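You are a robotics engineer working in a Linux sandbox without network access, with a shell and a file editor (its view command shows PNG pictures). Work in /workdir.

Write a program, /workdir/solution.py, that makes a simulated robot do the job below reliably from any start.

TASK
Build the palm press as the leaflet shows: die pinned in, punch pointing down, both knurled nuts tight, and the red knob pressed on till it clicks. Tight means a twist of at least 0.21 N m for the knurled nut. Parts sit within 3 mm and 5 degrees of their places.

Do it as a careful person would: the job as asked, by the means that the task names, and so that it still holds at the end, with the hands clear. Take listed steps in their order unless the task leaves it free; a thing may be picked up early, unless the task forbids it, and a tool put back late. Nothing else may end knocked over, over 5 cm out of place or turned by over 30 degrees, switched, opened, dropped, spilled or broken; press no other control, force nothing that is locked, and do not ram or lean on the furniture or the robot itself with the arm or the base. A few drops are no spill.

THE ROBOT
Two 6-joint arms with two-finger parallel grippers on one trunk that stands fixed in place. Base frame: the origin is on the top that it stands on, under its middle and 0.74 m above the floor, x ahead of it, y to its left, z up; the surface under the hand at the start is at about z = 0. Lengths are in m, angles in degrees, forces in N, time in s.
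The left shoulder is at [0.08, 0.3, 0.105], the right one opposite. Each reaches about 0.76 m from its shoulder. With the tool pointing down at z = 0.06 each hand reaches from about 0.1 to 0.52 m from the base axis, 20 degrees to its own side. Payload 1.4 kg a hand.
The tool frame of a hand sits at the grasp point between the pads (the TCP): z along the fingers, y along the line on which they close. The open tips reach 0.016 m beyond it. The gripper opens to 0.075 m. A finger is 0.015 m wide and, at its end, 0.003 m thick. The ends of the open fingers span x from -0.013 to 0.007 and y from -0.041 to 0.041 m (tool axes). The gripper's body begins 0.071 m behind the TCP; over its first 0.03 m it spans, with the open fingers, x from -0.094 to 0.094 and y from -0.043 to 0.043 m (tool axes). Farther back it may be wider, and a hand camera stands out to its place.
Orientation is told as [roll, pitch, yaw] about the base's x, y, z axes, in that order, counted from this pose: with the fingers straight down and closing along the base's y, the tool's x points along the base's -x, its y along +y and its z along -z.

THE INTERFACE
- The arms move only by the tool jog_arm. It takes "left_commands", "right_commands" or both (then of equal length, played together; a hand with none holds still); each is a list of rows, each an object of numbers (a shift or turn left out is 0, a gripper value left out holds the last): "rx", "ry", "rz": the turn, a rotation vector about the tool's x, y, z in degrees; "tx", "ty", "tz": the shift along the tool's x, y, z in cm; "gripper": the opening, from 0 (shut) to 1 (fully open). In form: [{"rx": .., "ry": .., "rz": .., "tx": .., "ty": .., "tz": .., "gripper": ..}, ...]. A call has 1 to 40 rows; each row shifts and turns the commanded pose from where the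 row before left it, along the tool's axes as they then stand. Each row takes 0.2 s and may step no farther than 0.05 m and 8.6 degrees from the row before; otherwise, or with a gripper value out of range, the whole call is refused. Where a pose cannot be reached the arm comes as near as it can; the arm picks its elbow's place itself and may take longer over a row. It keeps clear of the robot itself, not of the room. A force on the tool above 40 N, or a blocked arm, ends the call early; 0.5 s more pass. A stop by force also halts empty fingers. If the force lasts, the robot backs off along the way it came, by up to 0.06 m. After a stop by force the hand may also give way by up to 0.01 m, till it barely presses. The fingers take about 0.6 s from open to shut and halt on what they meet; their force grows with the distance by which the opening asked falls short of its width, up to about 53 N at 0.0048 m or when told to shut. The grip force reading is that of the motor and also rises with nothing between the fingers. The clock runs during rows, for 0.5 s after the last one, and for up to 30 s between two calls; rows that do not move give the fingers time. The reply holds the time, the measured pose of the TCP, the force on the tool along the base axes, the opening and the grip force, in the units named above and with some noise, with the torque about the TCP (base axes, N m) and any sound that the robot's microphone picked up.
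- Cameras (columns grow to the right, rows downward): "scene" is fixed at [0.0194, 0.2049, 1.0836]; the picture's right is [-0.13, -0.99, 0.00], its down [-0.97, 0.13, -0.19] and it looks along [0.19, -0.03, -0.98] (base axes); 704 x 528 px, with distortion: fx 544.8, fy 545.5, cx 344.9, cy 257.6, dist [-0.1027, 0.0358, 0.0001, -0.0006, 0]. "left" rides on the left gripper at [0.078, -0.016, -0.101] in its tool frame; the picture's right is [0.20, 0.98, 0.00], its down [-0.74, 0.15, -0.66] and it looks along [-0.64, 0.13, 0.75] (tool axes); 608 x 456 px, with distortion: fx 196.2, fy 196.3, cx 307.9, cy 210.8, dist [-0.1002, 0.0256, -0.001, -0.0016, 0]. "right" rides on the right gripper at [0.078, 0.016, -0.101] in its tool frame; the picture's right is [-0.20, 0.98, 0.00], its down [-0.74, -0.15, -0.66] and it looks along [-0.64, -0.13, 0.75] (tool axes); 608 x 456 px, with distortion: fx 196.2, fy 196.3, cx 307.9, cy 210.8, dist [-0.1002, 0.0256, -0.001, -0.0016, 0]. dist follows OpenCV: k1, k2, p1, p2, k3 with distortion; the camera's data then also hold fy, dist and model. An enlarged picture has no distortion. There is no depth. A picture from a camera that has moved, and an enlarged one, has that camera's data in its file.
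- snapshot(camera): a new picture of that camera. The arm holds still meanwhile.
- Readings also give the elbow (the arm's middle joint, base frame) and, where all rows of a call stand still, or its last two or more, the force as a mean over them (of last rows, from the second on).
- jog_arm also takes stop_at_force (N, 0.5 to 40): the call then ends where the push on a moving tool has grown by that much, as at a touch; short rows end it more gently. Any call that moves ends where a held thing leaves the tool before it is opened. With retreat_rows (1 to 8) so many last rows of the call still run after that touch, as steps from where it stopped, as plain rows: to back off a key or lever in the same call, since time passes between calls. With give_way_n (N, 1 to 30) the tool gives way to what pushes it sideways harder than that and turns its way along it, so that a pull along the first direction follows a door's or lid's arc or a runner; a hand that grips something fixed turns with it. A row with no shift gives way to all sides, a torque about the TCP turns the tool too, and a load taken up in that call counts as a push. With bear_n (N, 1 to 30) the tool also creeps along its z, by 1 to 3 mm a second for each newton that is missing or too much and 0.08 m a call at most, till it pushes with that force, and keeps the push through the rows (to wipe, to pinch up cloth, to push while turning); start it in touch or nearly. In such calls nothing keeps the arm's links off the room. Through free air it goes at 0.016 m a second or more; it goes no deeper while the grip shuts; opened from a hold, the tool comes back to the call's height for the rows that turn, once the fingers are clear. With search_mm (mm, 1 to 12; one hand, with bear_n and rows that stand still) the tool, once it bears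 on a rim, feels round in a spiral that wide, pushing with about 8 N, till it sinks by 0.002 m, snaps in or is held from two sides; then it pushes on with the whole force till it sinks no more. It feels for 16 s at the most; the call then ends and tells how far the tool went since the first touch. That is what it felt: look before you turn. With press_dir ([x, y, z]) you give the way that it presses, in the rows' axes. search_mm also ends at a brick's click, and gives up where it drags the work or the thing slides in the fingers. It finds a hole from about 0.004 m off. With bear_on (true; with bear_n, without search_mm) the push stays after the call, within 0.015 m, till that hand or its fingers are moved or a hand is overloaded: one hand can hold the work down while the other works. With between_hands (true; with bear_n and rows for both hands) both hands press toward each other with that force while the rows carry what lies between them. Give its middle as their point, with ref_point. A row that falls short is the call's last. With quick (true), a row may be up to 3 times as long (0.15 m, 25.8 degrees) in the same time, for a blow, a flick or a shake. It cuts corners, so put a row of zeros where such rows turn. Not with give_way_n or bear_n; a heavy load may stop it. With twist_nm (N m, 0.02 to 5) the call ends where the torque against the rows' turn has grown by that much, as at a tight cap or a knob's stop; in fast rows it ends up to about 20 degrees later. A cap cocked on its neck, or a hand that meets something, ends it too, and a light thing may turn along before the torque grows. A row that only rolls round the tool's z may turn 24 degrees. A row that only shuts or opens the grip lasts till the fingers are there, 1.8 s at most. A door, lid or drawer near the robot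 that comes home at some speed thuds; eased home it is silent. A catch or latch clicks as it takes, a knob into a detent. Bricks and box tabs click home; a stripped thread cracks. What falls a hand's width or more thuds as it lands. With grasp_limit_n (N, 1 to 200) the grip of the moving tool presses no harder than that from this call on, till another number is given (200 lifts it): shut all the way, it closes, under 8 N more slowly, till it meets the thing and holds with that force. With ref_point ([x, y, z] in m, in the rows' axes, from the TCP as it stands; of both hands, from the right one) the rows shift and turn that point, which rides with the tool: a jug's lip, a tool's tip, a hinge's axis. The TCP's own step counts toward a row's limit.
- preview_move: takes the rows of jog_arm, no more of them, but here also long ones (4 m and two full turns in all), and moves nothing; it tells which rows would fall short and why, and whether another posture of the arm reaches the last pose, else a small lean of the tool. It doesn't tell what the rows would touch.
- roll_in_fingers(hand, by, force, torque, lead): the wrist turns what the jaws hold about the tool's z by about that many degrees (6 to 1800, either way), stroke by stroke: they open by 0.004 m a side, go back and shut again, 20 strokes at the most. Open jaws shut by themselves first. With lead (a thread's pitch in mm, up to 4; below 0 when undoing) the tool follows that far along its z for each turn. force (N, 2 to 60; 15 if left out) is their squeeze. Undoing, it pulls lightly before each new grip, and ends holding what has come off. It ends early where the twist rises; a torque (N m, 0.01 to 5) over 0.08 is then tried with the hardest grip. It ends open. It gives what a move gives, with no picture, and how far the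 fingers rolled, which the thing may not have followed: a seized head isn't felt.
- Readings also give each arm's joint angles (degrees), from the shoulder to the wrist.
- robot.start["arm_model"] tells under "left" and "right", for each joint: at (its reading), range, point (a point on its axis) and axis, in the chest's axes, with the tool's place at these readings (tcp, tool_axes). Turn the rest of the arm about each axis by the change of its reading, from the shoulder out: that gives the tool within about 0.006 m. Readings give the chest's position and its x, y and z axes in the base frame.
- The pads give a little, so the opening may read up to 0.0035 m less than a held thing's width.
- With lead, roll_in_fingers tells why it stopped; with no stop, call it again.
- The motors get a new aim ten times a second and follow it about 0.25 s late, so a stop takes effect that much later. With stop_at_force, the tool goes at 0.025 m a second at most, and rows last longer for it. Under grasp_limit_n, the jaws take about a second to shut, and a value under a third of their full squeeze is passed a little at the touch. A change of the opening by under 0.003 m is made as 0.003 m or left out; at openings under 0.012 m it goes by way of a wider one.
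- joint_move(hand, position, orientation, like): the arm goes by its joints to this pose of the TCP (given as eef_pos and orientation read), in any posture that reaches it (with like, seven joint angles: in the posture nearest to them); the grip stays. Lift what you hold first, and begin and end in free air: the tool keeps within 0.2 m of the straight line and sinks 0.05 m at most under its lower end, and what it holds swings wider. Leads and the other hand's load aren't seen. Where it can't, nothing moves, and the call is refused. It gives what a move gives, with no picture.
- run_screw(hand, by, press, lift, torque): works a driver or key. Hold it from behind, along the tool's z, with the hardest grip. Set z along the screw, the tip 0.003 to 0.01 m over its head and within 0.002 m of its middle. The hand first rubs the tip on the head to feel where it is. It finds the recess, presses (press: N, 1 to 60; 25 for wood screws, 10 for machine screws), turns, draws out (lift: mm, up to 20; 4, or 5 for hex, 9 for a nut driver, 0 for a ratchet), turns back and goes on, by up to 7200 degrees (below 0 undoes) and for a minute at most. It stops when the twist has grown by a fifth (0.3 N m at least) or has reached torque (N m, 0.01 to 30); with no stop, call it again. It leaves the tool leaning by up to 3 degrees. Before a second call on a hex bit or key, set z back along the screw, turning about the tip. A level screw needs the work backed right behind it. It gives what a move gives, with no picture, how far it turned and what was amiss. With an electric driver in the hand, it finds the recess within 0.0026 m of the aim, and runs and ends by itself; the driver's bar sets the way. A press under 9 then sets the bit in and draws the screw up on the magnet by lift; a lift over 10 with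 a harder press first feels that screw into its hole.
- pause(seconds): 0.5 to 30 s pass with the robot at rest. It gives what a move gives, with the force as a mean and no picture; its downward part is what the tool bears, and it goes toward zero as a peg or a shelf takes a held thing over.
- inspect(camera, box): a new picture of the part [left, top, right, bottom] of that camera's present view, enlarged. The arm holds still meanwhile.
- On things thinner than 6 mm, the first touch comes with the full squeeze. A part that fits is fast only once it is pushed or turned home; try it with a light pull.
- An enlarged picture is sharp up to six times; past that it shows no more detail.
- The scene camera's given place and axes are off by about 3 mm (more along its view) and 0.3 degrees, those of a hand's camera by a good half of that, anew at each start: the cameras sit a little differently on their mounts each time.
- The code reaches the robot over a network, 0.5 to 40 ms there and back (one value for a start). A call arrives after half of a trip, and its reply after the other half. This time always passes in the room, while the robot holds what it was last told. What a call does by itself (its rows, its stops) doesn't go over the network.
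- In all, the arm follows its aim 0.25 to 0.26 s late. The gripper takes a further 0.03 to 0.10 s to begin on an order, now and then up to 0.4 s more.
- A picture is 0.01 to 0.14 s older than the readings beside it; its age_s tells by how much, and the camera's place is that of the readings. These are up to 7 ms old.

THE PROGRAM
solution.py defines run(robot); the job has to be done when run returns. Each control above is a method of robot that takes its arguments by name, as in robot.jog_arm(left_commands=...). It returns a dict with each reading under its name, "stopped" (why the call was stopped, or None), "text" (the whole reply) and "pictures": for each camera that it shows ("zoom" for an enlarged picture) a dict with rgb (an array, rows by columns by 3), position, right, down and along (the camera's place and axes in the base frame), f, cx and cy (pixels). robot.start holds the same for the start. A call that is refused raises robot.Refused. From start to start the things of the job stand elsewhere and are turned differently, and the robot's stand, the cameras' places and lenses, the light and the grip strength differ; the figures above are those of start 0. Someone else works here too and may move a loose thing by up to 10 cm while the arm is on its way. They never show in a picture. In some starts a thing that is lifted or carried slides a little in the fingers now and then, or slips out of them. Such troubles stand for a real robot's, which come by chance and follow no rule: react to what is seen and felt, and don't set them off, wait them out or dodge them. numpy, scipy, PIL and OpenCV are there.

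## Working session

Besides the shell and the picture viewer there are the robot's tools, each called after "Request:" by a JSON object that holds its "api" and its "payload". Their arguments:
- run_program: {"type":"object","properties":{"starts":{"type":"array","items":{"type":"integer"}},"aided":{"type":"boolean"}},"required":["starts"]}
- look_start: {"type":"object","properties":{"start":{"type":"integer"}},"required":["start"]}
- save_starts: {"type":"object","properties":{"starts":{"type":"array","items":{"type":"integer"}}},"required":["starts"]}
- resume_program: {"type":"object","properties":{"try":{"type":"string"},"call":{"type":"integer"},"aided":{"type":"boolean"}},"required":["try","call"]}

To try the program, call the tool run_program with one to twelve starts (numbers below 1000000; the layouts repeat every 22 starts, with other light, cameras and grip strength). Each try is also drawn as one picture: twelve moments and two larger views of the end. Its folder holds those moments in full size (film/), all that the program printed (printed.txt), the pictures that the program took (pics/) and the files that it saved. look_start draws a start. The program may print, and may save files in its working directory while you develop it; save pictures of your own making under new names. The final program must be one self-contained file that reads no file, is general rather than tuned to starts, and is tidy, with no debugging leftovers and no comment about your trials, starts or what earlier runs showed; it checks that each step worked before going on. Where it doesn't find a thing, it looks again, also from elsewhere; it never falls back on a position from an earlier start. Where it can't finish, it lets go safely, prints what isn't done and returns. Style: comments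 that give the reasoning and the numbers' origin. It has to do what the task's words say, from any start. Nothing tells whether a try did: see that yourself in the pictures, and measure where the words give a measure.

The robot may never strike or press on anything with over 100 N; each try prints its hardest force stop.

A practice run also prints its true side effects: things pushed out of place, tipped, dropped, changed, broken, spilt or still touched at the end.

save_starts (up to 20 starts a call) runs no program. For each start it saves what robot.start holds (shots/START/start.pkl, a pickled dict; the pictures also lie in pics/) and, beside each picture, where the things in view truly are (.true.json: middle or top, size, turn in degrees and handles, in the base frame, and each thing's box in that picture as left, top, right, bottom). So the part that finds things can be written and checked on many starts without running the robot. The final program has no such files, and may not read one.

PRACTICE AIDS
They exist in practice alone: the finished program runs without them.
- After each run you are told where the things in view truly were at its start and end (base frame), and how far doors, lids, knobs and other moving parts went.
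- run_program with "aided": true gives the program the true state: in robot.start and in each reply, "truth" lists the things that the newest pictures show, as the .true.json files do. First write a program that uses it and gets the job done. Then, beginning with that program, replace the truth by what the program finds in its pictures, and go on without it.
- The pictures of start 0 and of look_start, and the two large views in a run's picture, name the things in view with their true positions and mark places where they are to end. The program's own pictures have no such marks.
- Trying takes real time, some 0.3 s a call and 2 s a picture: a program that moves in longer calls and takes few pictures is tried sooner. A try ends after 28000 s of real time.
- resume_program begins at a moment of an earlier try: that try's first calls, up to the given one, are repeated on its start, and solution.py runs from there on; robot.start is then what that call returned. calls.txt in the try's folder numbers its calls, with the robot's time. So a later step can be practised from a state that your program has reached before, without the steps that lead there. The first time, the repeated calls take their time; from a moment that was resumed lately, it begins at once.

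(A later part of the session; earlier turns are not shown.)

```bash
cd /workdir/dev; cat src/40_arm.py src/45_hand.py
```

```text
# ---------------------------------------------------------------- the arms
# Link lengths and joint ranges are those of robot.start["arm_model"], taken to the posture with
# the upper arm upright and the fingers down. Its third joint is fixed and is left out here.

ARM_BASE = {"left": np.array([0.06, 0.3, 0.105]), "right": np.array([0.06, -0.3, 0.105])}
MIRROR = {"left": 1.0, "right": -1.0}
SHOULDER_OUT, UPPER_ARM, FOREARM, WRIST_DROP = 0.02, 0.264, np.array([0.245, 0.0, 0.06]), 0.074
WRIST_TO_TCP = np.array([0.044, 0.0, 0.1663])
JOINT_LOW = np.array([-148, -88, 2, -88, 2, -118]) * DEG
JOINT_HIGH = np.array([173, 118, 175, 88, 178, 118]) * DEG
STIFFNESS = np.array([80, 80, 80, 5, 5, 5])     # N m per radian, measured by pressing on the table
FULL_GAP = 0.075


def rotations(axis, angles):
    """One rotation matrix about x, y or z (axis 0, 1, 2) for each angle."""
    b, c = (axis + 1) % 3, (axis + 2) % 3
    R = np.zeros((len(angles), 3, 3))
    R[:, axis, axis] = 1
    R[:, b, b] = R[:, c, c] = np.cos(angles)
    R[:, c, b] = np.sin(angles)
    R[:, b, c] = -R[:, c, b]
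    return R


def forward(side, q):
    """Tool poses, and the shoulder, elbow and two wrist points, for rows of joint angles."""
    q, s = np.atleast_2d(q), MIRROR[side]
    swing = rotations(2, -s * q[:, 0])
    pitch = np.cumsum(q[:, 1:4] - [0, np.pi / 2, np.pi / 2], axis=1)
    upper, fore, wrist = (swing @ rotations(1, pitch[:, k]) for k in range(3))
    links = [swing[:, :, 0] * SHOULDER_OUT, upper[:, :, 2] * UPPER_ARM, fore @ FOREARM,
             -wrist[:, :, 2] * WRIST_DROP]
    joints = ARM_BASE[side] + np.cumsum(np.stack(links, axis=1), axis=1)
    T = np.tile(np.eye(4), (len(q), 1, 1))
    T[:, :3, :3] = (wrist @ rotations(0, s * (q[:, 4] - np.pi / 2))
                    @ rotations(2, s * q[:, 5]) @ FINGERS_DOWN)
    T[:, :3, 3] = joints[:, 3] + T[:, :3, :3] @ WRIST_TO_TCP
    return T, joints


def inverse(side, T):
    """Joint angles (elbow up) for tool poses; NaN where the arm is too short."""
    T, s = np.reshape(T, (-1, 4, 4)), MIRROR[side]
    wrist = T[:, :3, 3] - T[:, :3, :3] @ WRIST_TO_TCP - ARM_BASE[side]
    swing = np.arctan2(wrist[:, 1], wrist[:, 0])
    M = rotations(2, -swing) @ T[:, :3, :3] @ FINGERS_DOWN
    pitch = np.arctan2(M[:, 0, 2], M[:, 2, 2])
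    sway, roll = -np.arcsin(np.clip(M[:, 1, 2], -1, 1)), np.arctan2(M[:, 1, 0], M[:, 1, 1])
    out = np.hypot(wrist[:, 0], wrist[:, 1]) - SHOULDER_OUT + WRIST_DROP * np.sin(pitch)
    up = wrist[:, 2] + WRIST_DROP * np.cos(pitch)
    span = np.hypot(out, up)
    cosine = (UPPER_ARM ** 2 + span ** 2 - FOREARM @ FOREARM) / (2 * UPPER_ARM * span)
    upper = np.arctan2(out, up) - np.arccos(np.where(np.abs(cosine) <= 1, cosine, np.nan))
    fore = (np.arctan2(FOREARM[2], FOREARM[0])
            - np.arctan2(up - UPPER_ARM * np.cos(upper), out - UPPER_ARM * np.sin(upper)))
    return np.c_[-s * swing, upper, fore - upper + np.pi / 2, pitch - fore + np.pi / 2,
                 s * sway + np.pi / 2, s * roll]


def joint_room(q):
    """How far the joint nearest to its end is from it; below zero out of reach."""
    return np.nan_to_num(np.minimum(q - JOINT_LOW, JOINT_HIGH - q).min(-1), nan=-1.0)


def read_pose(reply, side):
    rot = Rotation.from_euler("xyz", reply[side + "_orientation"], degrees=True).as_matrix()
    return pose(rot @ FINGERS_DOWN, reply[side + "_eef_pos"])


class ArmError:
    """Where the hand truly is for given readings, learnt anew from pictures of the press.

    Terms: a zero error for each joint, sag of the four joints that carry weight, a shift and a
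    lean of the arm's foot, and the seat of the camera on the hand.
    """

    # What to expect before any picture: the wrist carries most of the "2 to 6 degrees", and the
    # camera's seat is off by "a good half" of 3 mm and 0.3 degrees.
    SPREAD = np.r_[np.array([2.0, 1.0, 1.0, 3.0, 3.0, 3.0]) * DEG,
                   np.array([0.75, 1.2, 4.5, 4.5]) * DEG,
                   np.array([30.0, 30.0, 6.0]) * MM, np.array([0.5, 1.0]) * DEG,
                   np.full(3, 1.5 * MM), np.full(3, 0.2 * DEG)]

    def __init__(self, side, mount):
        self.side, self.mount = side, mount
        self.forget()

    def forget(self):
        self.terms, self.sightings = np.zeros(len(self.SPREAD)), []

    def recentre(self):
        """Shift the world so that the arm's foot stands where it is said to; returns that shift."""
        move = shift(*-self.terms[10:12])
        self.sightings = [(q, move @ camera, weight) for q, camera, weight in self.sightings]
        self.terms[10:12] = 0
        return move

    def tool(self, q, terms=None):
        x = self.terms if terms is None else terms
        q = np.atleast_2d(q)
        T, joints = forward(self.side, q)
        # Sag follows the lever of the hand's weight, which acts about 0.07 m beyond the wrist.
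        lever = (joints[:, 3] + 0.07 * T[:, :3, 2])[:, None] - joints
        swing = -MIRROR[self.side] * q[:, :1]
        ahead = lever[..., 0] * np.cos(swing) + lever[..., 1] * np.sin(swing)
        aside = lever[:, 3:, 1] * np.cos(swing) - lever[:, 3:, 0] * np.sin(swing)
        bent = q + x[:6]
        bent[:, 1:5] += x[6:10] * np.c_[ahead[:, :3], -MIRROR[self.side] * aside]
        foot = ARM_BASE[self.side]
        stand = pose(turn((x[13], x[14], 0)), foot + x[10:13]) @ pose(at=-foot)
        return stand @ forward(self.side, bent)[0]

    def seat(self, terms=None):
        """The camera's pose in the tool's frame."""
        return nudged(self.mount, (self.terms if terms is None else terms)[15:])

    def joints(self, T):
        """The readings at which the tool truly has the poses T; NaN where it cannot have them."""
        T = np.reshape(T, (-1, 4, 4))
        aim, q = T, inverse(self.side, T)
        for _ in range(4):
            reached = self.tool(np.nan_to_num(q))
            aim = np.where(np.isnan(q).any(1)[:, None, None], aim, aim @ np.linalg.inv(reached) @ T)
            q = inverse(self.side, aim)
        q[np.abs(reached - T).max((1, 2)) > 2 * MM] = np.nan
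        return q

    def learn(self, q, camera, covariance):
        """Add one sighting (the camera's true pose at readings q) and fit all terms again."""
        slack = np.diag(np.r_[np.full(3, 0.3 * MM), np.full(3, 0.08 * DEG)] ** 2)
        weight = np.linalg.cholesky(np.linalg.inv(covariance + slack)).T
        self.sightings.append((q, camera, weight))
        Q, C, W = (np.array(column) for column in zip(*self.sightings[-40:]))

        def misfit(scaled):
            x = scaled * self.SPREAD
            P = self.tool(Q, x) @ self.seat(x)
            off = np.c_[P[:, :3, 3] - C[:, :3, 3],
                        turn_of(P[:, :3, :3] @ C[:, :3, :3].transpose(0, 2, 1))]
            off = np.einsum("nij,nj->ni", W, off)
            # A sighting that is many deviations out is a misfit and counts less.
            damp = (1 + (off ** 2).sum(1, keepdims=True) / 30) ** -0.25
            return np.r_[(off * damp).ravel(), scaled]

        self.terms = least_squares(misfit, self.terms / self.SPREAD, max_nfev=8).x * self.SPREAD



# ---------------------------------------------------------------- the hand's shape (tool frame)
# From the robot's description, with the wedge of the fingers measured in pictures of the hand.

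TIP_DEPTH = 16 * MM


def finger(sign):
    """One finger, in two convex pieces, with its pad in the plane y = 0."""
    def piece(*profile):
        return Wedge([(x, sign * y, z) for x, z in profile
                      for y in (0, np.interp(z, (-48, 0, 16), (26, 8, 3)))])
    return [piece((7, 16), (-7, 16), (-46, -30), (-62, -48), (-62, -64), (7, -64), (7, -48)),
            piece((-46, -30), (-96, -52), (-96, -64), (-46, -64), (-46, -48))]


FINGERS = {sign: finger(sign) for sign in (1, -1)}
FINGER_SKIN = {sign: surface_points(pieces) for sign, pieces in FINGERS.items()}
HAND_BODY = [Box((-96, 8), (-43, 43), (-88, -64)), Box((-96, -70), (-15, 15), (-110, -88)),
             Cylinder(58, (-140, -88), at=(-44, 0))]


def camera_mount(side):
    y = -16 * MIRROR[side]
    return [Box((63, 96), (y - 14, y + 14), (-122, -88)),
            Wedge([(x, middle + dy, z + dz) for x, middle, z in ((-15, 0, -120), (78, y, -110))
                   for dy in (-5, 5) for dz in (-5, 5)])]


BODY_SKIN = {side: surface_points(HAND_BODY + camera_mount(side), 7 * MM) for side in MIRROR}
LINK_RADIUS = 0.045


def hand_skin(side, gap):
    return np.vstack([FINGER_SKIN[sign] + [0, sign * gap / 2, 0] for sign in FINGERS]
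                     + [BODY_SKIN[side]])


def link_points(joints):
    """Centres of the balls that stand for the upper arm, the forearm and the wrist."""
    share = np.linspace(0, 1, 7)[:, None]
    return np.concatenate([joints[:, k, None] + share * (joints[:, k + 1] - joints[:, k])[:, None]
                           for k in range(3)], axis=1)


# ---------------------------------------------------------------- cameras and arms

class Camera:
    def __init__(self, robot, name):
        self.robot, self.name = robot, name
        self.lens = Picture(robot.start["pictures"][name])
        self.grey = table_colour(self.lens)

    def place(self, picture):
        """Give the picture the best known pose of the camera."""
        picture.grey, picture.hiders = self.grey, []
        return picture

    def view(self):
        """The camera's whole field as it is now, without taking a picture."""
        return self.place(self.lens)

    def snapshot(self):
        return self.place(Picture(self.robot.snapshot(camera=self.name)["pictures"][self.name]))

    def enlarge(self, low, high):
        """The part of the field between two pixels, but enlarged no more than the sharp six times."""
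        size = self.lens.size
        half = np.minimum(np.maximum((high - low) / 2, size / 12), size / 2)
        middle = np.clip((low + high) / 2, half, size - half)
        box = [int(v) for v in np.r_[middle - half, middle + half]]
        return self.place(Picture(self.robot.inspect(camera=self.name, box=box)["pictures"]["zoom"]))

    def look(self, points, border=8):
        """An enlarged picture of these points and `border` pixels round them."""
        pixels = np.clip(self.view().project(points), 0, self.lens.size)
        return self.enlarge(pixels.min(0) - border, pixels.max(0) + border)


class Arm(Camera):
    """One arm with its hand and camera. Poses here are true poses, not readings."""

    def __init__(self, robot, side):
        super().__init__(robot, side)
        self.side, self.sounds, self.shunned = side, [], []
        self.held, self.grip, self.width = None, None, 0.0    # a part, its pose in the tool's frame
        self.take_readings(robot.start)
        self.command = read_pose(robot.start, side)
        self.error = ArmError(side, inv(self.command) @ self.lens.read)
        self.fix = np.eye(4)    # what the last picture showed beyond self.error, good near here
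        # Friction: a joint moves only once its command leads it by bias +- slack. These are
        # first guesses; both are learnt from each free move.
        self.bias, self.slack = np.zeros(6), np.array([0.3, 0.55, 0.45, 0.6, 0.45, 0.4]) * DEG

    def take_readings(self, reply):
        self.reply = reply
        self.sounds += re.findall(r"\w+", " ".join(re.findall(r"heard:(.*)", reply.get("text", ""))))
        self.q = inverse(self.side, read_pose(reply, self.side))[0]
        self.opening = reply[self.side + "_finger_gap"]

    @property
    def pose(self):
        return self.fix @ self.error.tool(self.q)[0]

    @property
    def load(self):
        """Points of the held part, in the tool's frame."""
        return None if self.held is None else apply(self.grip, self.held.kind.skin)

    @property
    def holding(self):
        """The pads give, so the opening reads up to 3.5 mm less than the part's width."""
        return -5 * MM < self.opening - self.width < 2 * MM

    def lifting(self, q, force):
        """How far the commands have to lead the joints q to lift the held part with this force."""
        heights = (forward(self.side, q + 1e-4 * np.eye(7, 6))[0] @ self.grip)[:, 2, 3]
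        return force * (heights[:6] - heights[6]) / 1e-4 / STIFFNESS

    def bearing(self, q):
        """The lead that the held part's weight takes."""
        return self.lifting(q, self.held.kind.weight) if self.held else np.zeros(6)

    @property
    def lead(self):
        return inverse(self.side, self.command)[0] - self.q - self.bearing(self.q)

    @property
    def push(self):
        """How far below the hand it is commanded, less its sag; the arm gives about 0.85 N a mm."""
        unloaded = forward(self.side, self.q + self.bias + self.bearing(self.q))[0][0]
        return unloaded[2, 3] - self.command[2, 3]

    def height_over(self, T):
        """How far the held part is above the pose T."""
        return (self.pose @ self.grip)[2, 3] - T[2, 3]

    def joints(self, T):
        return self.error.joints(inv(self.fix) @ T)

    def view(self, tool=None):
        """The camera's whole field, with the tool as it stands or at this pose."""
        return self.place(self.lens, tool)

    def place(self, picture, tool=None):
        tool = self.pose if tool is None else tool
        picture.T, picture.grey = tool @ self.error.seat(), self.grey
        picture.hiders = [(HAND_BODY, tool)] + [
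            (pieces, tool @ shift(y=sign * (self.opening / 2 - MM))) for sign, pieces in FINGERS.items()]
        return picture

    def send(self, aims, gaps=None, **options):
        """Command these joint angles, one row each. Returns why the robot stopped, if it did."""
        rows, now = [], self.command
        for k, T in enumerate(forward(self.side, aims)[0]):
            step = inv(now) @ T
            pieces = int(max(norm(step[:3, 3]) / 0.048, norm(turn_of(step[:3, :3])) / (8.4 * DEG))) + 1
            for piece in range(pieces):
                goal = nudged(now, between(now, T) / (pieces - piece))
                step, now = inv(now) @ goal, goal
                numbers = np.r_[step[:3, 3] * 100, turn_of(step[:3, :3]) / DEG]
                row = dict(zip(("tx", "ty", "tz", "rx", "ry", "rz"), map(float, numbers)))
                if gaps is not None:
                    row["gripper"] = float(np.clip(gaps[k] / FULL_GAP, 0, 1))
                rows.append((row, goal))
        for first in range(0, len(rows), 40):
            batch = rows[first:first + 40]
            self.take_readings(self.robot.jog_arm(
                **{self.side + "_commands": [row for row, _ in batch]}, **options))
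            self.command = batch[-1][1]
            why = self.reply["stopped"] or ("out of reach" if "out of reach" in self.reply["text"] else None)
            if why:
                self.command = read_pose(self.reply, self.side)
                return why
        return None

    def with_lead(self, path, free=True):
        """Commands that take the joints along `path` in spite of their friction."""
        q, lead, aims = self.q, self.lead, []
        for goal in path:
            way = np.where(np.abs(goal - q) > 0.04 * DEG, goal - q, 0)
            sense, beyond = np.sign(way), (lead - self.bias) * np.sign(way)
            # A joint that already pushes the right way keeps its lead, so that errors add up
            # till it moves. One that turns back takes up most of its slack, but not all.
            pushing = (beyond > 0.6 * self.slack) & ((np.abs(way) < 1.5 * DEG) | (not free))
            taken_up = np.where(np.abs(way) < 0.5 * DEG, 0.6, 0.85) * self.slack
            lead = np.where((sense == 0) | pushing, lead, self.bias + sense * taken_up)
            q = q + way
            aims.append(q + lead + self.bearing(q))
        return np.array(aims)

    def follow(self, path, gaps=None, free=True):
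        """Move through rows of joint angles; `free` says that the hand touches nothing."""
        path = np.atleast_2d(path)
        if joint_room(path).min() < 0:
            raise Trouble(f"the {self.side} arm cannot reach there")
        before = np.vstack([self.q, path])[max(0, len(path) - 3)]
        # The arm needs two still rows more than a call gives it to come fully to rest.
        rows = [*range(len(path)), -1, -1]
        why = self.send(self.with_lead(path, free)[rows], None if gaps is None else gaps[rows])
        if why:
            raise Trouble(f"the {self.side} arm stopped: {why}")
        if free:
            moved = np.abs(self.q - before) > 0.25 * DEG
            sense = np.sign(self.q - before)
            surprise = np.where(moved, self.lead - self.bias - sense * self.slack, 0)
            surprise = np.clip(surprise, -DEG, DEG)
            self.bias += 0.4 * surprise
            self.slack = np.clip(self.slack + 0.1 * sense * surprise, 0.1 * DEG, 1.5 * DEG)

    def line(self, T, step=12 * MM, gap=None, free=True):
        """Move the tool straight to T."""
        start = self.pose
        way = between(start, T)
        n = int(max(norm(way[:3]) / step, norm(way[3:]) / (5 * DEG))) + 1
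        path = self.joints([nudged(start, way * (k + 1) / n) for k in range(n)])
        self.follow(path, None if gap is None else np.full(n, gap), free)

    def settle(self, T, within, points=((0, 0, 0),)):
        """Nudge the joints till these points of the tool lie within so much of their places.

        Friction leaves each nudge about 0.6 mm off at random, but the arm stays where it stops.
        An arm that is still 4 mm off after two nudges is up against something.
        """
        for nudge in range(8):
            off = np.linalg.norm((apply(self.pose, points) - apply(T, points)) * [1, 1, 0.6], axis=1).max()
            if off < within:
                return
            if off > 4 * MM and nudge >= 2 and np.abs(self.lead - self.bias).max() > 2 * DEG:
                raise Trouble(f"the {self.side} hand is held {off / MM:.0f} mm off its aim")
            self.follow(self.joints(T))

    def set_gap(self, gap, speed=10 * MM):
        """Move the fingers by at most `speed` a row, with the arm still."""
        n = int(abs(gap - self.opening) / speed) + 1
        gaps = np.r_[np.linspace(self.opening, gap, n + 1)[1:], gap]
        self.send(np.tile(inverse(self.side, self.command), (n + 1, 1)), gaps)

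    def go_slack(self):
        """Command the pose that the hand has: it stops pushing, and the command is known again."""
        self.command = read_pose(self.reply, self.side)
        self.take_readings(self.robot.joint_move(
            hand=self.side, position=self.reply[self.side + "_eef_pos"],
            orientation=self.reply[self.side + "_orientation"],
            like=self.reply[self.side + "_joint angles"]))

    def feel_for_hole(self):
        """With the held part on a rim: the robot's spiral search, pressing straight down."""
        self.go_slack()
        self.take_readings(self.robot.jog_arm(
            **{self.side + "_commands": [{}] * 3}, bear_n=8, search_mm=4,
            press_dir=[float(v) for v in -self.pose[2, :3]]))
        self.go_slack()
```

```bash
cd /workdir/dev; cat src/50_table.py src/80_fastening.py src/60_survey.py
```

```text
# ---------------------------------------------------------------- keeping clear of things

ROOMY = 30 * MM     # clearances are told up to this much
# The camera mast leans back from its foot at the origin; each arm stands on a foot of its own.
# The table stands in a corner: walls rise a little beyond its far edge and its right edge.
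FIXTURES = [Thing(Kind("mast foot", [Cylinder(110, (0, 45)), Cylinder(75, (0, 130))]), np.eye(4)),
            Thing(Kind("mast", [Cylinder(60, (0, 700))]), pose(ry(-15 * DEG), (0, 0, 0.08))),
            Thing(Kind("far wall", [Box((700, 800), (-900, 900), (0, 900))]), np.eye(4)),
            Thing(Kind("right wall", [Box((-500, 800), (-900, -760), (0, 900))]), np.eye(4))]
LIFTED = np.array([-12, 75, 82, 90]) * DEG      # joints 2 to 5: hand drawn in, 0.3 m high
ARM_FOOT = Kind("arm foot", [Cylinder(90, (0, 140))])
ARM_LINK = Kind("arm link", [Cylinder(2 * LINK_RADIUS / MM, (-30, 290))])
WHOLE_HAND = Kind("hand", [Box((-96, 96), (-45, 45), (-125, 16)), Cylinder(80, (-260, -125), at=(-44, 0))])


def nearest(points, things, cap=ROOMY):
    """For each row of points (rows by points by 3), the least distance to any of the things."""
    least = np.full(len(points), cap)
    low, high = points.min(1) - cap, points.max(1) + cap
    for thing in things:
        corners = thing.corners
        rows = np.flatnonzero(((low < corners.max(0)) & (high > corners.min(0))).all(1))
        if len(rows):
            row, column = np.nonzero(((points[rows] > corners.min(0) - cap)
                                      & (points[rows] < corners.max(0) + cap)).all(2))
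            if len(row):
                np.minimum.at(least, rows[row], thing.distance(points[rows[row], column]))
    return least


def carried(tools, points):
    """Points of the tool's frame, for each of the tool poses."""
    return points @ tools[:, :3, :3].transpose(0, 2, 1) + tools[:, None, :3, 3]


class Table:
    """What is known to stand on the table, and both arms."""

    def __init__(self, robot):
        self.arms = [Arm(robot, side) for side in MIRROR]
        self.scene = Camera(robot, "scene")
        self.things, self.base, self.fallen = [], None, set()
        self.random = np.random.default_rng(0)

    def other(self, arm):
        return self.arms[arm is self.arms[0]]

    def best(self, kind):
        """The likeliest things of a kind, as many as the job has of it."""
        return sorted((thing for thing in self.things if thing.kind is kind),
                      key=lambda thing: -thing.score - 2 * thing.built)[:kind.count]

    def standing(self, *but):
        """The things that no hand holds."""
        return [thing for thing in self.things
                if thing not in but and all(thing is not arm.held for arm in self.arms)]

    def lose(self, thing, near):
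        """Forget a part that has fallen or tipped near this point, which is returned."""
        self.things.remove(thing)
        self.fallen.add(thing.kind)
        return near

    def floor(self, points):
        """The height of what lies under these points: the table, or the plate of the press."""
        if self.base is None:
            return np.zeros(np.shape(points)[:-1])
        plate = BASE.solids[0]
        inside = (np.abs(apply(inv(self.base.T), points)[..., :2]) < plate.high[:2]).all(-1)
        return inside * plate.high[2]

    def bodies(self, arm):
        """An arm's foot, links and hand, as things to keep clear of or to look past."""
        joints = forward(arm.side, arm.q)[1][0] + arm.error.terms[10:13]
        ways = np.diff(joints[:3], axis=0)
        return [Thing(ARM_FOOT, pose(at=(ARM_BASE[arm.side] + arm.error.terms[10:13]) * [1, 1, 0])),
                *(Thing(ARM_LINK, pose(tipping(way), start)) for way, start in zip(ways, joints)),
                Thing(WHOLE_HAND, arm.pose)]

    def clearance(self, arm, q, gap, things, load=None, floor=True):
        """For rows of joint angles: how far the arm, and a load (tool-frame points), keep clear."""
        q = np.atleast_2d(q)
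        tools, joints = arm.fix @ arm.error.tool(q), forward(arm.side, q)[1]
        skin = hand_skin(arm.side, gap)
        points = carried(tools, skin if load is None else np.vstack([skin, load]))
        around = things + FIXTURES + self.bodies(self.other(arm))
        least = nearest(points, around + self.bodies(arm)[:1])
        if floor:
            least = np.minimum(least, points[..., 2].min(1))
        links = link_points(joints) + arm.error.terms[10:13]
        least = np.minimum(least, nearest(links, around, ROOMY + LINK_RADIUS) - LINK_RADIUS)
        # The hand against its own upper arm.
        upper = links[:, :7, None] - points[:, None, ::8]
        return np.minimum(least, np.linalg.norm(upper, axis=3).min((1, 2)) - LINK_RADIUS)

    def route(self, arm, goal, gap):
        """Rows of joint angles from here to `goal` that keep 20 mm clear, less only at the ends."""
        things, load = self.standing(), arm.load
        ends = self.clearance(arm, [arm.q, goal], gap, things, load)
        # Detours go toward the lifted posture, and at random if that is not enough.
        lifted = [np.r_[q[0], LIFTED, q[5]] for q in (arm.q, goal)]
        for attempt in range(150):
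            share = (0, 0.15, 0.3, 0.5, 0.75, 1)[attempt] if attempt < 6 else self.random.uniform(0, 1, (2, 6))
            stops = np.array([arm.q, goal]) + share * (np.array(lifted) - [arm.q, goal])
            if attempt >= 6:
                stops += self.random.normal(0, 15 * DEG * attempt / 150, (2, 6))
            if attempt and joint_room(stops).min() < 3 * DEG:
                continue
            path = rows_through(arm.side, np.vstack([arm.q, stops, goal]))
            places = forward(arm.side, np.vstack([arm.q, path]))[0][:, :3, 3]
            gone = np.cumsum(np.linalg.norm(np.diff(places, axis=0), axis=1))
            need = np.minimum(ends[0] + 0.2 * gone, ends[1] + 0.2 * (gone[-1] - gone)) - 3 * MM
            if (self.clearance(arm, path, gap, things, load) > np.minimum(need, 20 * MM)).all():
                return path
        raise Trouble(f"no free way for the {arm.side} arm")

    def travel(self, arm, q, gap=None):
        """Take the arm to joint angles q through free air; an empty hand sets its gap on the way."""
        arm.fix = np.eye(4)
        path = self.route(arm, q, max(arm.opening, gap or 0))
        arm.follow(path, None if gap is None else np.full(len(path), gap))

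    def withdraw(self, arm):
        """Go straight up till the hand and its load are 15 mm clear, or as far as the arm gets."""
        path = arm.joints([raised(arm.pose, height) for height in np.arange(8, 170, 8) * MM])
        path = path[np.cumprod(joint_room(path) > 0.5 * DEG) > 0]
        if len(path):
            room = self.clearance(arm, path, arm.opening, self.standing(), arm.load)
            enough = room >= min(15 * MM, room.max())
            arm.follow(path[:enough.argmax() + 1], free=False)

    def park(self, arm):
        """Draw the arm in and swing it to its own side, unless it is there."""
        parked = np.r_[-25 * DEG, LIFTED, 0]
        if np.abs(arm.q - parked).max() > 5 * DEG:
            self.travel(arm, parked)


def rows_through(side, stops):
    """Joint angles along straight pieces between stops: 25 mm or 7 degrees a row, eased at the ends."""
    fine = np.vstack([np.linspace(a, b, 20) for a, b in zip(stops, stops[1:])])
    T = forward(side, fine)[0]
    moves = np.linalg.norm(np.diff(T[:, :3, 3], axis=0), axis=1) / (25 * MM)
    turns = np.linalg.norm(turn_of(T[1:, :3, :3] @ T[:-1, :3, :3].transpose(0, 2, 1)), axis=1) / (7 * DEG)
    gone = np.r_[0, np.cumsum(np.maximum(moves, turns) + 1e-9)]
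    n = int(gone[-1]) + 3
    pace = np.cumsum(np.minimum(np.minimum(np.arange(n) + 1, n - np.arange(n)) / 2.5, 1))
    return np.column_stack([np.interp(pace / pace[-1] * gone[-1], gone, joint) for joint in fine.T])


# ---------------------------------------------------------------- screwing on a nut

# Twists in N m, over what the wrist's friction shows while the nut runs free. The job asks for
# 0.21; the margin is for the reading's error.
TWIST_AIM, TWIST_ENOUGH = 0.48, 0.33


def twist_home(arm, goal, idle):
    """Wind the soft wrist up 3 degrees at a time. Returns the greatest twist that the nut bore."""
    start, axis, borne = arm.pose, pose(at=goal[:3, 3]), 0.0
    for angle in np.arange(3, 46, 3) * DEG:
        aim = axis @ spin(-angle) @ inv(axis) @ start
        if joint_room(arm.joints(aim))[0] < DEG:
            break
        stopped = arm.send(arm.joints(aim)[[0, 0, 0]] + arm.bias)
        twist, lag = arm.reply[arm.side + "_torque"][2] - idle, between(aim, arm.pose)[5]
        note("twist", twist=str(round(twist, 2)), lag=lag / DEG, why=stopped)
        # A twist that is real also bends the wrist, by about 11 degrees for each N m.
        if lag > 2.5 * DEG:
            borne = max(borne, twist)
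        if stopped or borne > TWIST_AIM:
            break
    arm.go_slack()
    return borne


def screw_on(table, arm, seat, goal):
    """Set the held nut on its stud and run it down, in clockwise strokes as long as the arm makes."""
    def turned(angles):
        # The pads are long enough to hold the nut all along its 7 mm of thread from one height.
        return arm.joints([raised(goal, 3 * MM) @ spin(angle) @ inv(arm.grip) for angle in angles])

    def now():
        return yaw_of(inv(goal) @ arm.pose @ arm.grip)

    def swing(angle):
        """With open fingers, turn the hand round the stud to this angle."""
        arm.set_gap(arm.width + 9 * MM, 30 * MM)
        arm.follow(turned(np.linspace(now(), angle, int(abs(angle - now()) / (8 * DEG)) + 2)[1:]))

    def regrip(angle):
        swing(angle)
        arm.set_gap(arm.width - SQUEEZE, 30 * MM)
        if not arm.holding:
            raise Trouble("the nut is no longer on its stud")

    line_up(table, arm, seat, goal, seat.entries[0])
    lower(arm, goal, 0, 3 * MM)
    note("on stud", by=arm.height_over(goal))
    angles = np.arange(120, -150, -6) * DEG
    q = turned(angles)
    barred = (comfort(q[:, None]) < 0.3) | (
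        table.clearance(arm, np.nan_to_num(q), arm.width + 9 * MM, table.standing()) < 0)
    first = angles[barred & (angles > 0)].min(initial=126 * DEG) - 6 * DEG
    last = angles[barred & (angles < 0)].max(initial=-150 * DEG) + 6 * DEG
    if last > -45 * DEG:
        raise Trouble("the hand has no room to turn the nut")
    start, total, borne, idle = 0, 0, 0, []
    # The thread is 5.5 turns long.
    while total < 9 * 2 * np.pi and borne < TWIST_ENOUGH:
        stroke = turned(np.arange(start, last - DEG, -6 * DEG))
        stopped = arm.send(arm.with_lead(stroke, free=False), twist_nm=0.3)
        total += max(start - now(), 30 * DEG)
        note("stroke", total=total / DEG, tq=str(arm.reply[arm.side + "_torque"][2]), why=stopped, off=between(goal, arm.pose @ arm.grip))
        if stopped:
            regrip(min(first, last + 70 * DEG))
            borne = twist_home(arm, goal, np.clip(np.median(idle or [0.15]), 0.05, 0.3))
        else:
            idle.append(arm.reply[arm.side + "_torque"][2])
        if borne < TWIST_ENOUGH:
            regrip(start := first)
    swing(0)
    if borne < TWIST_ENOUGH:
        raise Trouble("the nut turns without getting tight")
    print(f"The nut is tight: it bore {borne:.2f} N m after {total / (2 * np.pi):.1f} turns.")


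# ---------------------------------------------------------------- pressing on the knob

def bear_down(arm, T, force):
    """Push the held part, whose pose is to stay T, straight down with this force.

    The wrist is far softer than the shoulder, so a command that merely lies lower would tip the
    hand. Instead each joint is led by the torque that this force asks of it.
    """
    q = arm.joints(T @ inv(arm.grip))[0]
    if joint_room(q) < 0:
        raise Trouble(f"the {arm.side} arm cannot press there")
    lead = arm.lifting(q, -force)
    aim = q + arm.bias + lead + arm.slack * np.clip(lead / (0.5 * DEG), -1, 1)
    aim = np.clip(aim, JOINT_LOW + DEG, JOINT_HIGH - DEG)
    return arm.send(np.linspace(inverse(arm.side, arm.command)[0], aim, 4)[[1, 2, 3, 3]])


def press_on(table, arm, seat, goal):
    """Slip the held knob over the rod's tip and press, harder by 3 N a step, till it clicks."""
    insert(table, arm, seat, goal, 0)
    heard, force = len(arm.sounds), 1
    # 28 N here reads as about 31 N, safely under the robot's own stop at 40 N.
    while force < 28 and not {"snap", "click"} & set(arm.sounds[heard:]):
        force += 3
        stopped = bear_down(arm, raised(goal, arm.height_over(goal)), force)
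        note("press", force=force, off=between(goal, arm.pose @ arm.grip), f=arm.reply[arm.side + "_contact_force"], why=stopped, heard=arm.sounds[heard:])
        if stopped:
            break
    # The ram has sunk on its springs; let it rise again gently.
    for force in range(force - 4, -1, -4):
        bear_down(arm, raised(goal, arm.height_over(goal)), force)
    if not {"snap", "click"} & set(arm.sounds[heard:]):
        raise Trouble("the knob does not click")


# ---------------------------------------------------------------- learning the arms' errors

def locate_camera(table, pictures, starts, covariance, reaches):
    """Fit the base from each start; returns the camera's true pose, the agreement and the covariance."""
    picture = pictures[0]
    seen, agreement, covariance = max(
        (fit(BASE.solids, start, pictures, covariance, reaches, apply(inv(start), picture.eye))
         for start in starts), key=lambda result: result[1])
    camera = table.base.T @ inv(seen) @ picture.T
    for each in pictures: note("base", each, BASE, seen, ag=agreement, moved=between(picture.T, camera))
    return camera, agreement, covariance


def learn_from_base(table, arm, loose):
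    """One sighting for the arm's error model; `loose` while the camera may be several degrees off."""
    picture = arm.look(table.base.corners, 25 if loose else 10)
    base = table.base.T
    starts = [base]
    if loose:
        clues = Clues(picture, base[:3, 3], 2.5 * MM)
        for _ in range(2):
            middle = picture.project(base[:3, 3])
            old, new = picture.rays([middle, middle + clues.match(BASE, base, 20)[1]])
            swing = turn(np.cross(old, new) / norm(old) / norm(new))
            base = pose(swing, picture.eye - swing @ picture.eye) @ base
        starts = [nudged(base, np.r_[0, 0, 0, new / norm(new) * roll * DEG]) for roll in (0, -4, 4)]
    camera, agreement, covariance = locate_camera(
        table, [picture], starts, spread(20, 20, 5, 5) if loose else spread(5, 5, 1.5, 1.5),
        (20, 14, 10, 8, 5, 4, 3, 2) if loose else (10, 6, 4, 3, 2))
    if agreement > 0.55:
        arm.error.learn(arm.q, camera, covariance)
    return agreement > 0.55


def views_of_base(table, arm):
    """Postures that differ in every joint and from which the hand's camera sees the base."""
    toward = np.arctan2(*(table.base.T[:3, 3] - ARM_BASE[arm.side])[1::-1])
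    # Heading (from the line to the base), tilt, the tool's distance from the base, its height.
    for heading, tilt, back, height in ((0, 25, 60, 230), (-45, 30, 40, 240), (-85, 15, 0, 220),
                                        (-20, 45, 100, 220), (20, 20, 130, 210), (50, 35, 40, 230),
                                        (90, 15, 30, 215), (10, 25, -10, 215)):
        heading = toward + heading * DEG
        at = table.base.T[:3, 3] + rz(heading) @ [-back * MM, 0, height * MM]
        # The wrist bends only so far: lean the hand outward till the arm reaches the pose.
        poses = [nudged(hand(at, heading, tilt * DEG), np.r_[0, 0, 0, rz(toward) @ [0, -lean * DEG, 0]])
                 for lean in range(0, 40, 5)]
        q = arm.error.joints(poses)
        q = q[joint_room(q) > 4 * DEG][:1]
        if len(q) and table.clearance(arm, q, FULL_GAP, table.standing())[0] > 25 * MM:
            yield q[0]


def calibrate(table, arm):
    learnt = 0
    for q in views_of_base(table, arm):
        table.travel(arm, q)
        learnt += learn_from_base(table, arm, loose=learnt < 3)
    if learnt < 4:
        raise Trouble(f"the {arm.side} hand's camera does not make out the press base")


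def find_base(table, camera):
    """Look for the base with this camera; a hand first turns to the middle of the table."""
    for arm in table.arms:
        table.park(arm)
    if camera in table.arms:
        table.travel(camera, np.r_[50 * DEG, LIFTED, 0])
    table.things = []
    survey(table, camera, [BASE])
    if not table.things:
        raise Trouble("the press base is not in view")
    T = table.best(BASE)[0].T
    table.base = Thing(BASE, shift(*T[:2, 3]) @ spin(yaw_of(T)))
    table.things = [table.base]


def set_up(table):
    """Find the base, learn both arms' errors from it, and look the table over."""
    for camera in (table.scene, *table.arms):
        try:
            find_base(table, camera)
            for arm in table.arms:
                table.park(table.other(arm))
                arm.error.forget()
                calibrate(table, arm)
                if arm is table.arms[0]:
                    # The arm knows better than that first view where on the table the base is.
                    table.base.T = arm.error.recentre() @ table.base.T
                table.travel(arm, np.r_[35 * DEG, LIFTED, 0])
                find_leaflet(table, arm.snapshot())
            return look_over(table, [*PARTS, BLOCK, REST])
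        except Trouble as trouble:
            last = trouble
    raise last
```

```bash
cd /workdir/dev; cat src/55_finding.py src/35_colours.py; sed -n 128,149p src/70_handling.py
```

```text
# ---------------------------------------------------------------- finding things on the table

CELL = 2 * MM
TABLE_TOP = np.moveaxis(np.mgrid[-0.06:0.68:CELL, -0.68:0.62:CELL, 0.01:0.011], 0, -1)[:, :, 0]
# A thing's score is the sum of two shares: of its paint and edges, and of the edges that fit within
# a pixel. From LIKELY on it is kept, and from SURE on it needs no second look.
LIKELY, SURE = 1.0, 1.27


def among_things(table, camera, picture, *but):
    """Tell the picture what stands in its view: the things known for sure and the robot itself."""
    things = [thing for thing in table.standing(*but) if thing.score > SURE] + FIXTURES[:2]
    for arm in table.arms:
        things += table.bodies(arm)[:1 if arm is camera else None]
        if arm.held and arm.held not in but:
            things.append(Thing(arm.held.kind, arm.pose @ arm.grip))
    picture.hiders = picture.hiders + [(thing.kind.solids, thing.T) for thing in things]
    return picture


def from_arms(points):
    """How far points of the table lie from the nearer arm's foot."""
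    return np.min([np.linalg.norm(points[..., :2] - foot[:2], axis=-1) for foot in ARM_BASE.values()], axis=0)


def guesses(table, view, patch, kinds):
    """Each way in which one of the kinds could lie so as to cover about this patch of table."""
    pixel, area = view.project(patch.mean(0)), len(patch) * CELL ** 2
    for kind in kinds:
        floors = (0, PLATE_TOP * MM) if kind in table.fallen else (0,)
        for (number, rest), floor in itertools.product(enumerate(kind.rests), floors):
            still = kind.round and abs(rest[2, 2]) > 0.99
            half = any(abs((rest @ alike @ inv(rest))[2, 2] - 1) < 0.01 for alike in kind.alike[1:])
            for yaw in (0,) if still else range(0, 180 if half else 360, 12):
                T = raised(spin(yaw * DEG) @ rest, floor)
                painted = apply(T, kind.painted)
                middle = (painted.min(0) + painted.max(0)) / 2
                move = view.on_level(pixel, middle[2])[0] - middle
                shadow = view.on_level(view.project(painted + move), patch[:, 2].mean())[:, :2]
                # Part of it may be hidden, or it may run together with a neighbour.
                if (0.3 < area / cv2.contourArea(cv2.convexHull(np.float32(shadow))) < 3
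                        and (kind not in PARTS or from_arms(move) < 0.6 and abs(table.floor(move) - floor) < MM)):
                    yield number > 0, Thing(kind, pose(at=move) @ T)


def doubt_of(T, across, yaw):
    """The covariance of a lying thing's pose; height and lean are open where it is propped up."""
    propped = np.abs(T[2, :3]).max() < np.cos(3 * DEG)
    return spread(across, 4, 5, yaw) if propped else spread(across, 1, 0.5, yaw)


def in_view(picture, kind, T):
    """1 if three quarters of the thing show. A few edges of a hidden thing may fit by chance."""
    return min(picture.shows(apply(T, kind.skin)).mean() / 0.75, 1)


def best_guess(picture, options, slide):
    """The option that the picture bears out best, after each has been slid and fitted; or None."""
    clues, slid, fitted = {}, [], []
    for thing in options:
        kind = thing.kind
        if kind not in clues:
            clues[kind] = Clues(picture, thing.middle, kind.radius / 25)
        slid.append((*clues[kind].slide(kind, thing.T, slide), kind))
    slid.sort(key=lambda result: -result[0])
    slid = sorted(((merit * in_view(picture, kind, T), T, kind) for merit, T, kind in slid[:20]),
                  key=lambda result: -result[0])
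    for kind in clues:
        for merit, T, _ in [result for result in slid if result[2] is kind][:2]:
            if merit > max(0.25, 0.7 * slid[0][0]):
                T = clues[kind].slide(kind, T, 4 * MM)[1]
                reaches = np.array([4, 3, 2, 1.2]) / clues[kind].scale
                T, agreement, _ = fit(kind.solids, T, [picture], doubt_of(T, 6, 6),
                                      [*np.maximum(reaches, 3), 3, 2], kind.middle)
                score = (clues[kind].match(kind, T, 1)[0] + agreement) * in_view(picture, kind, T)
                fitted.append(Thing(kind, T, float(score)))
    if options: note("guess", picture, *((lambda t: (t.kind, t.T))(max(fitted, key=lambda t: t.score)) if fitted else ()), n=len(options), best=sorted([(round(t.score, 2), t.kind.name) for t in fitted])[::-1][:3], at=options[0].middle)
    return max(fitted, key=lambda thing: thing.score, default=None)


def admit(table, thing):
    """Take a find into the list of things, unless a better one takes the same room."""
    if thing is None or thing.score < LIKELY:
        return False
    rivals = [other for other in table.standing() if other.overlaps(thing)]
    if any(rival.score >= thing.score or rival.built or rival is table.base for rival in rivals):
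        return False
    table.things = [other for other in table.things if other not in rivals] + [thing]
    return True


def find_leaflet(table, picture):
    """Try the leaflet all over the far table: bright paper, a green panel, darker table round it."""
    bright = ramp(picture.smooth.sum(2) / picture.grey.sum(), 1.2, 1.6)
    green = paints(picture.smooth, picture.grey, 40)["green"]
    rest = LEAFLET.rests[0]
    paper = np.array([(0, y, z) for y in range(-200, 201, 50) for z in (6, 95, 140, 230, 285)])
    panel = np.array([(0, y, z) for y in (-168, -140, -100, -73) for z in (19, 48, 76)])
    around = np.array([(0, y, -14) for y in range(-200, 201, 50)] + [(0, y, z) for y in (222, -222) for z in (10, 30)])
    places = np.mgrid[0.4:0.66:0.008, -0.4:0.4:0.01, 0:1].reshape(3, -1).T
    best = 0, None
    for yaw in np.arange(-30, 31, 3) * DEG:
        merit = 0
        for points, image in ((paper, bright), (panel, green), (around, 1 - bright)):
            pixels = picture.project(apply(spin(yaw) @ rest, points * MM) + places[:, None])
            merit += cv2.remap(image, np.float32(pixels), None, cv2.INTER_LINEAR, borderValue=0.3).mean(1) / 3
        best = max(best, (merit.max(), pose(rz(yaw), places[merit.argmax()]) @ rest), key=lambda pair: pair[0])
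    known = table.best(LEAFLET)
    note("leaflet", merit=best[0], at=apply(best[1], LEAFLET.middle), yaw=yaw_of(best[1]) / DEG)
    if 2 * best[0] > (known[0].score if known else 1.44):
        T = fit(LEAFLET.solids, best[1], [picture], spread(6, 0.5, 0.5, 2), (6, 4, 3, 2), LEAFLET.middle)[0]
        note("leaflet", picture, LEAFLET, T, at=apply(T, LEAFLET.middle))
        table.things = [thing for thing in table.things if thing not in known] + [Thing(LEAFLET, T, 2 * best[0])]


def identify(table, camera, wide, paint, patch, kinds):
    """What makes this patch of paint, if anything known does. Upright things are tried first."""
    options = list(guesses(table, wide, patch, [kind for kind in kinds if kind.paint == paint]))
    if not options:
        return None
    points = np.vstack([patch[::5], *(thing.corners for _, thing in options)])
    picture = among_things(table, camera, camera.look(points))
    keep_patch(picture, paint, patch)
    slide, best = 0.8 * np.linalg.norm(patch - patch.mean(0), axis=1).max() + 4 * MM, None
    for tipped in (False, True):
        found = best_guess(picture, [thing for other, thing in options if other == tipped], slide)
        if found and (best is None or found.score > best.score + 0.1):
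            best = found
        if best and best.score > SURE + 0.15 and best.kind not in table.fallen:
            break
    return best


def find_rod(table, camera, block):
    """The rod is hard to see by its paint, so try it in each of the block's two holes."""
    options = [Thing(ROD, block.T @ shift(x * MM, 0, 6 * MM)) for x in (26.5, -26.5)]
    if all(in_view(camera.view(), ROD, rod.T) == 1 for rod in options):
        picture = among_things(table, camera, camera.look(np.vstack([rod.corners for rod in options])), block)
        picture.hiders.append(([Box((-50, 50), (-25, 25), (0, 21))], block.T))
        admit(table, best_guess(picture, options, 3 * MM))


def survey(table, camera, kinds=LOOSE):
    """Add the things that show in this camera's view. Returns the places that were not made out."""
    wide = among_things(table, camera, camera.snapshot())
    keep_patch(wide, None, None)
    # What has fallen may lie on the plate of the press as well, so that is searched just over its top.
    ground = TABLE_TOP.copy()
    if table.fallen & set(kinds):
        ground[table.floor(ground) > 0, 2] = (PLATE_TOP + 1) * MM
    pixels = wide.project(ground).astype(np.float32)
    # A hand's camera judges nothing from a view that is flatter than 30 degrees.
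    rays = ground - wide.eye
    framed = (((pixels > 2) & (pixels < wide.size - 3)).all(2) & (rays @ wide.T[:3, 2] > 0)
              & (np.linalg.norm(rays[..., :2], axis=2) < (2.5 if camera is table.scene else 1.75) * wide.eye[2]))
    image = cv2.remap(wide.rgb, pixels, None, cv2.INTER_LINEAR, borderMode=cv2.BORDER_REPLICATE)
    unsure = []
    for paint, sure in paints(cv2.blur(np.float32(image), (2, 2)), wide.grey, 70 * MM / CELL).items():
        left, changed = (sure > 0.5) & framed & ((paint != "green") | (table.floor(ground) == 0)), True
        for _ in range(12):
            if changed:
                covered = left.copy()
                covered[left] = ~wide.shows(ground[left])
                left &= cv2.dilate(np.uint8(covered), np.ones((5, 5), np.uint8)) == 0
                # Slivers along known things go; holes and shadows within one thing are bridged.
                left = cv2.morphologyEx(np.uint8(left), cv2.MORPH_OPEN, np.ones((3, 3), np.uint8)) > 0
                labels = cv2.connectedComponents(cv2.dilate(np.uint8(left), np.ones((3, 3), np.uint8)))[1]
            patch = left & (labels == np.bincount(labels[left], minlength=1).argmax())
            if patch.sum() < 15:
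                break
            found = identify(table, camera, wide, paint, ground[patch], kinds)
            changed = admit(table, found)
            if changed:
                wide.hiders.append((found.kind.solids, found.T))
            else:
                left &= ~patch
            if found and 0.6 < found.score < SURE:
                unsure.append(np.r_[found.middle[:2], table.floor(found.middle) + 12 * MM])
    for block in table.best(BLOCK) if ROD in lacking(table, kinds) else ():
        find_rod(table, camera, block)
    return unsure


def lacking(table, kinds):
    """Those of the kinds of which not every one has been seen for sure."""
    return [kind for kind in kinds if sum(thing.score > SURE for thing in table.best(kind)) < kind.count]


def lookouts(table):
    """Postures with the hand about 0.2 m high and bent down as far as it goes."""
    for arm, swing, (shoulder, elbow), roll in itertools.product(
            table.arms, range(-105, 106, 15), ((-25, 106), (10, 70)), (-100, -50, 0, 50, 100)):
        yield arm, np.array([swing, shoulder, elbow, 84, 90, roll]) * DEG


def well_seen(table, arm, q, spots):
    """Which spots of the table the hand's camera sees steeply and near enough from joint angles q."""
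    view = among_things(table, arm, arm.view(arm.error.tool(q)[0]))
    rays = spots - view.eye
    near = np.linalg.norm(rays[:, :2], axis=1) < 1.5 * view.eye[2]
    near[near] = view.shows(spots[near], 25) & view.shows(spots[near] + 30 * MM * UP, 25)
    return near


def look_over(table, kinds, centre=(0.25, 0), radius=1.0):
    """Survey the table round this point, from lookout after lookout, till these kinds are found."""
    spots = TABLE_TOP[5::20, 5::20].reshape(-1, 3)
    spots = spots + np.outer(table.floor(spots) + 2 * MM, UP)
    spots = spots[(np.linalg.norm(spots[:, :2] - centre[:2], axis=1) < radius)
                  & (from_arms(spots) < 0.56) & (from_arms(spots) > 0.08)]
    options = [(arm, q + table.random.normal(0, 1.5 * DEG, 6) * [3, 1, 1, 0, 0, 3])
               for arm, q in lookouts(table) if arm.held is None]
    least, doubted = max(len(spots) // 100, 1), []
    for _ in range(12):
        sure = [thing for thing in table.standing() if thing.score > SURE]
        spots = spots[nearest(spots[:, None], sure + FIXTURES) > 10 * MM]
        if not lacking(table, kinds) or not len(spots):
            break
        seen = [well_seen(table, arm, q, spots).sum() for arm, q in options]
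        for k in np.argsort(seen)[::-1]:
            arm, q = options[k]
            table.park(table.other(arm))
            if table.clearance(arm, q, FULL_GAP, table.standing())[0] > 25 * MM:
                break
        if seen[k] < least:
            break
        del options[k]
        table.travel(arm, q, FULL_GAP)
        unsure = survey(table, arm)
        note("lookout", side=arm.side, q=str(np.round(q / DEG)), gain=int(seen[k]), of=len(spots), lack=[k.name for k in lacking(table, kinds)])
        spots = spots[~well_seen(table, arm, q, spots)]
        # What was not made out gets a second look, from elsewhere.
        for place in unsure:
            if sum(norm(place - other) < 30 * MM for other in doubted) < 2:
                doubted.append(place)
                spots = np.vstack([spots, np.tile(place, (8, 1))])
    if not lacking(table, PARTS):
        table.things = [thing for thing in table.things if thing in table.best(thing.kind)]


# ---------------------------------------------------------------- finding things in pictures

def ramp(value, low, high):
    return np.clip((value - low) / (high - low), 0, 1)


def table_colour(picture):
    """The table is grey, so its median colour in a wide picture gives the light's cast."""
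    grid = np.mgrid[0.1:0.45:0.02, -0.5:0.5:0.02, 0:1].reshape(3, -1).T
    columns, rows = picture.project(grid[picture.shows(grid)]).astype(int).T
    return np.median(picture.smooth[rows, columns] if len(rows) > 20
                     else picture.smooth.reshape(-1, 3), axis=0)


def paints(image, grey, window):
    """For each pixel, how surely (0 to 1) it is red, warm (brass, yellow, wood), green or pale.

    Pale is what outshines the table within `window` pixels, so that sunlit patches do not count.
    """
    r, g, b = np.moveaxis(np.log(image * (grey.mean() / grey).astype(np.float32) + 12), 2, 0)
    red = ramp(r - g, 0.35, 0.55) * ramp((r - g) - (g - b), 0.15, 0.35)
    warm = ramp(r - b, 0.25, 0.45) * ramp(g - b, 0.12, 0.25) * (1 - red)
    green = ramp(g - r, 0.12, 0.25) * ramp(g - b, -0.08, 0.0)
    g = np.ascontiguousarray(g)
    # The opening alone would take the shadows round things for the table's own brightness.
    step = max(int(window / 8), 1)
    table = np.maximum(cv2.morphologyEx(g, cv2.MORPH_OPEN, np.ones((int(window) | 1,) * 2, np.uint8)),
                       cv2.resize(percentile_filter(g[::step, ::step], 35, 15), g.shape[::-1]))
    pale = ramp(g - table, 0.2, 0.4) * (1 - np.maximum(np.maximum(red, warm), green))
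    return {"green": green, "red": red, "pale": pale, "warm": warm}


class Clues:
    """A picture shrunk to `grain` metres a pixel at some point: its paints, and its edges by direction."""

    def __init__(self, picture, point, grain):
        self.picture = picture
        depth = max((point - picture.eye) @ picture.T[:3, 2], 0.03)
        self.scale = float(np.clip(depth / picture.focal[0] / grain, 0.1, 1))
        image = cv2.resize(picture.rgb, None, fx=self.scale, fy=self.scale,
                           interpolation=cv2.INTER_AREA).astype(np.float32)
        # No pale part is over 45 mm wide.
        self.paints = paints(image, picture.grey, 45 * MM / depth * picture.focal[0] * self.scale)
        light = cv2.GaussianBlur(np.log(image + 12), (0, 0), 0.7)
        dx, dy = (cv2.Sobel(light, -1, 1 - k, k) / 8 for k in (0, 1))
        self.edges = []
        for angle in np.arange(8) * np.pi / 8:
            c, s = np.float32(np.cos(angle)), np.float32(np.sin(angle))
            across = np.linalg.norm(dx * c + dy * s, axis=2) - np.linalg.norm(dy * c - dx * s, axis=2)
            self.edges.append(ramp(across, 0.01, 0.12))

    def shrunk(self, pixels):
        return (pixels + 0.5) * self.scale - 0.5

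    def stencil(self, kind, T, corner, size):
        """Masks of where each paint of the kind shows, and (under None) of the whole thing."""
        masks = {}
        for solid in kind.solids:
            shape = self.shrunk(self.picture.project(apply(T, solid.corners))) - corner
            hull = cv2.convexHull((np.clip(shape, -2000, 2000) * 16).astype(np.int32))
            for paint in {solid.paint, None}:
                cv2.fillConvexPoly(masks.setdefault(paint, np.zeros(size[::-1], np.uint8)), hull, 1, shift=4)
        return masks

    def match(self, kind, T, reach):
        """Slide the thing, as it would look at T, up to `reach` shrunk pixels each way.

        Returns the best merit (edges where it has edges, its paint inside and none round it;
        1 at most) and the shift in pixels of the picture.
        """
        _, pixels, normals = outline(kind.solids, T, self.picture, 2 / self.scale)
        if len(pixels) < 12:
            return 0.0, np.zeros(2)
        pixels = np.round(self.shrunk(pixels)).astype(int)
        corner, size = pixels.min(0) - 4, np.ptp(pixels, axis=0) + 9

        def window(image, outside):
            move = np.float32([[1, 0, reach - corner[0]], [0, 1, reach - corner[1]]])
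            return cv2.warpAffine(image, move, tuple(size + 2 * reach), flags=cv2.INTER_NEAREST,
                                  borderValue=outside)

        span = 2 * reach + 1
        edges = [window(image, 0.3) for image in self.edges]
        bins = np.round(np.arctan2(normals[:, 1], normals[:, 0]) / (np.pi / 8)).astype(int) % 8
        merit = sum(edges[k][y:y + span, x:x + span] for (x, y), k in zip(pixels - corner, bins)) / len(bins)
        masks = self.stencil(kind, T, corner, size)
        inside = masks[kind.paint]
        band = (cv2.dilate(masks[None], np.ones((7, 7), np.uint8))
                - cv2.dilate(masks[None], np.ones((3, 3), np.uint8)))
        template = (inside / max(inside.sum(), 1) - band / max(band.sum(), 1)).astype(np.float32)
        merit += cv2.matchTemplate(window(self.paints[kind.paint], 0.5), template, cv2.TM_CCORR)
        _, best, _, at = cv2.minMaxLoc(merit)
        return best / 2, (np.array(at) - reach) / self.scale

    def slide(self, kind, T, distance):
        """The merit and pose of the thing after sliding it up to `distance` over the table."""
        middle = apply(T, kind.middle)
        depth = max((middle - self.picture.eye) @ self.picture.T[:3, 2], 0.03)
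        merit, move = self.match(kind, T, int(distance / depth * self.picture.focal[0] * self.scale) + 1)
        found = self.picture.on_level(self.picture.project(middle) + move, middle[2])[0]
        return merit, pose(at=found - middle) @ T
        for grip, path, ease in zip(grips, paths, comfort(paths)):
            if ease > 0:
                # Grips near 15 degrees give the camera its best view of the part in the fingers.
                liking = (1 - 0.25 * abs(grip.tilt - 15 * DEG)) * (1 - 0.1 * abs(path[0, 5]) / np.pi)
                liking *= 0.1 ** sum(np.abs(path[0] - q).max() < 20 * DEG for q in arm.shunned)
                options.append((ease * liking, arm, grip, path))
    return sorted(options, key=lambda option: -option[0])


class Plan:
    """Which arm takes a part by which grip, the pose it goes to, and how far over it it is let go."""

    def __init__(self, merit=0.0, arm=None, grip=None, goal=None, release=0.0):
        self.merit, self.arm, self.grip, self.goal, self.release = merit, arm, grip, goal, release


def tipped(kind, T):
    """How far a part is from upright; lying on a face that it is gripped by counts as worse."""
    on_grip_face = not kind.round and abs(T[2, :3] @ kind.grips[0][1]) > 0.7
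    return min(lean_of(T @ alike) for alike in kind.alike) + 45 * DEG * on_grip_face
```

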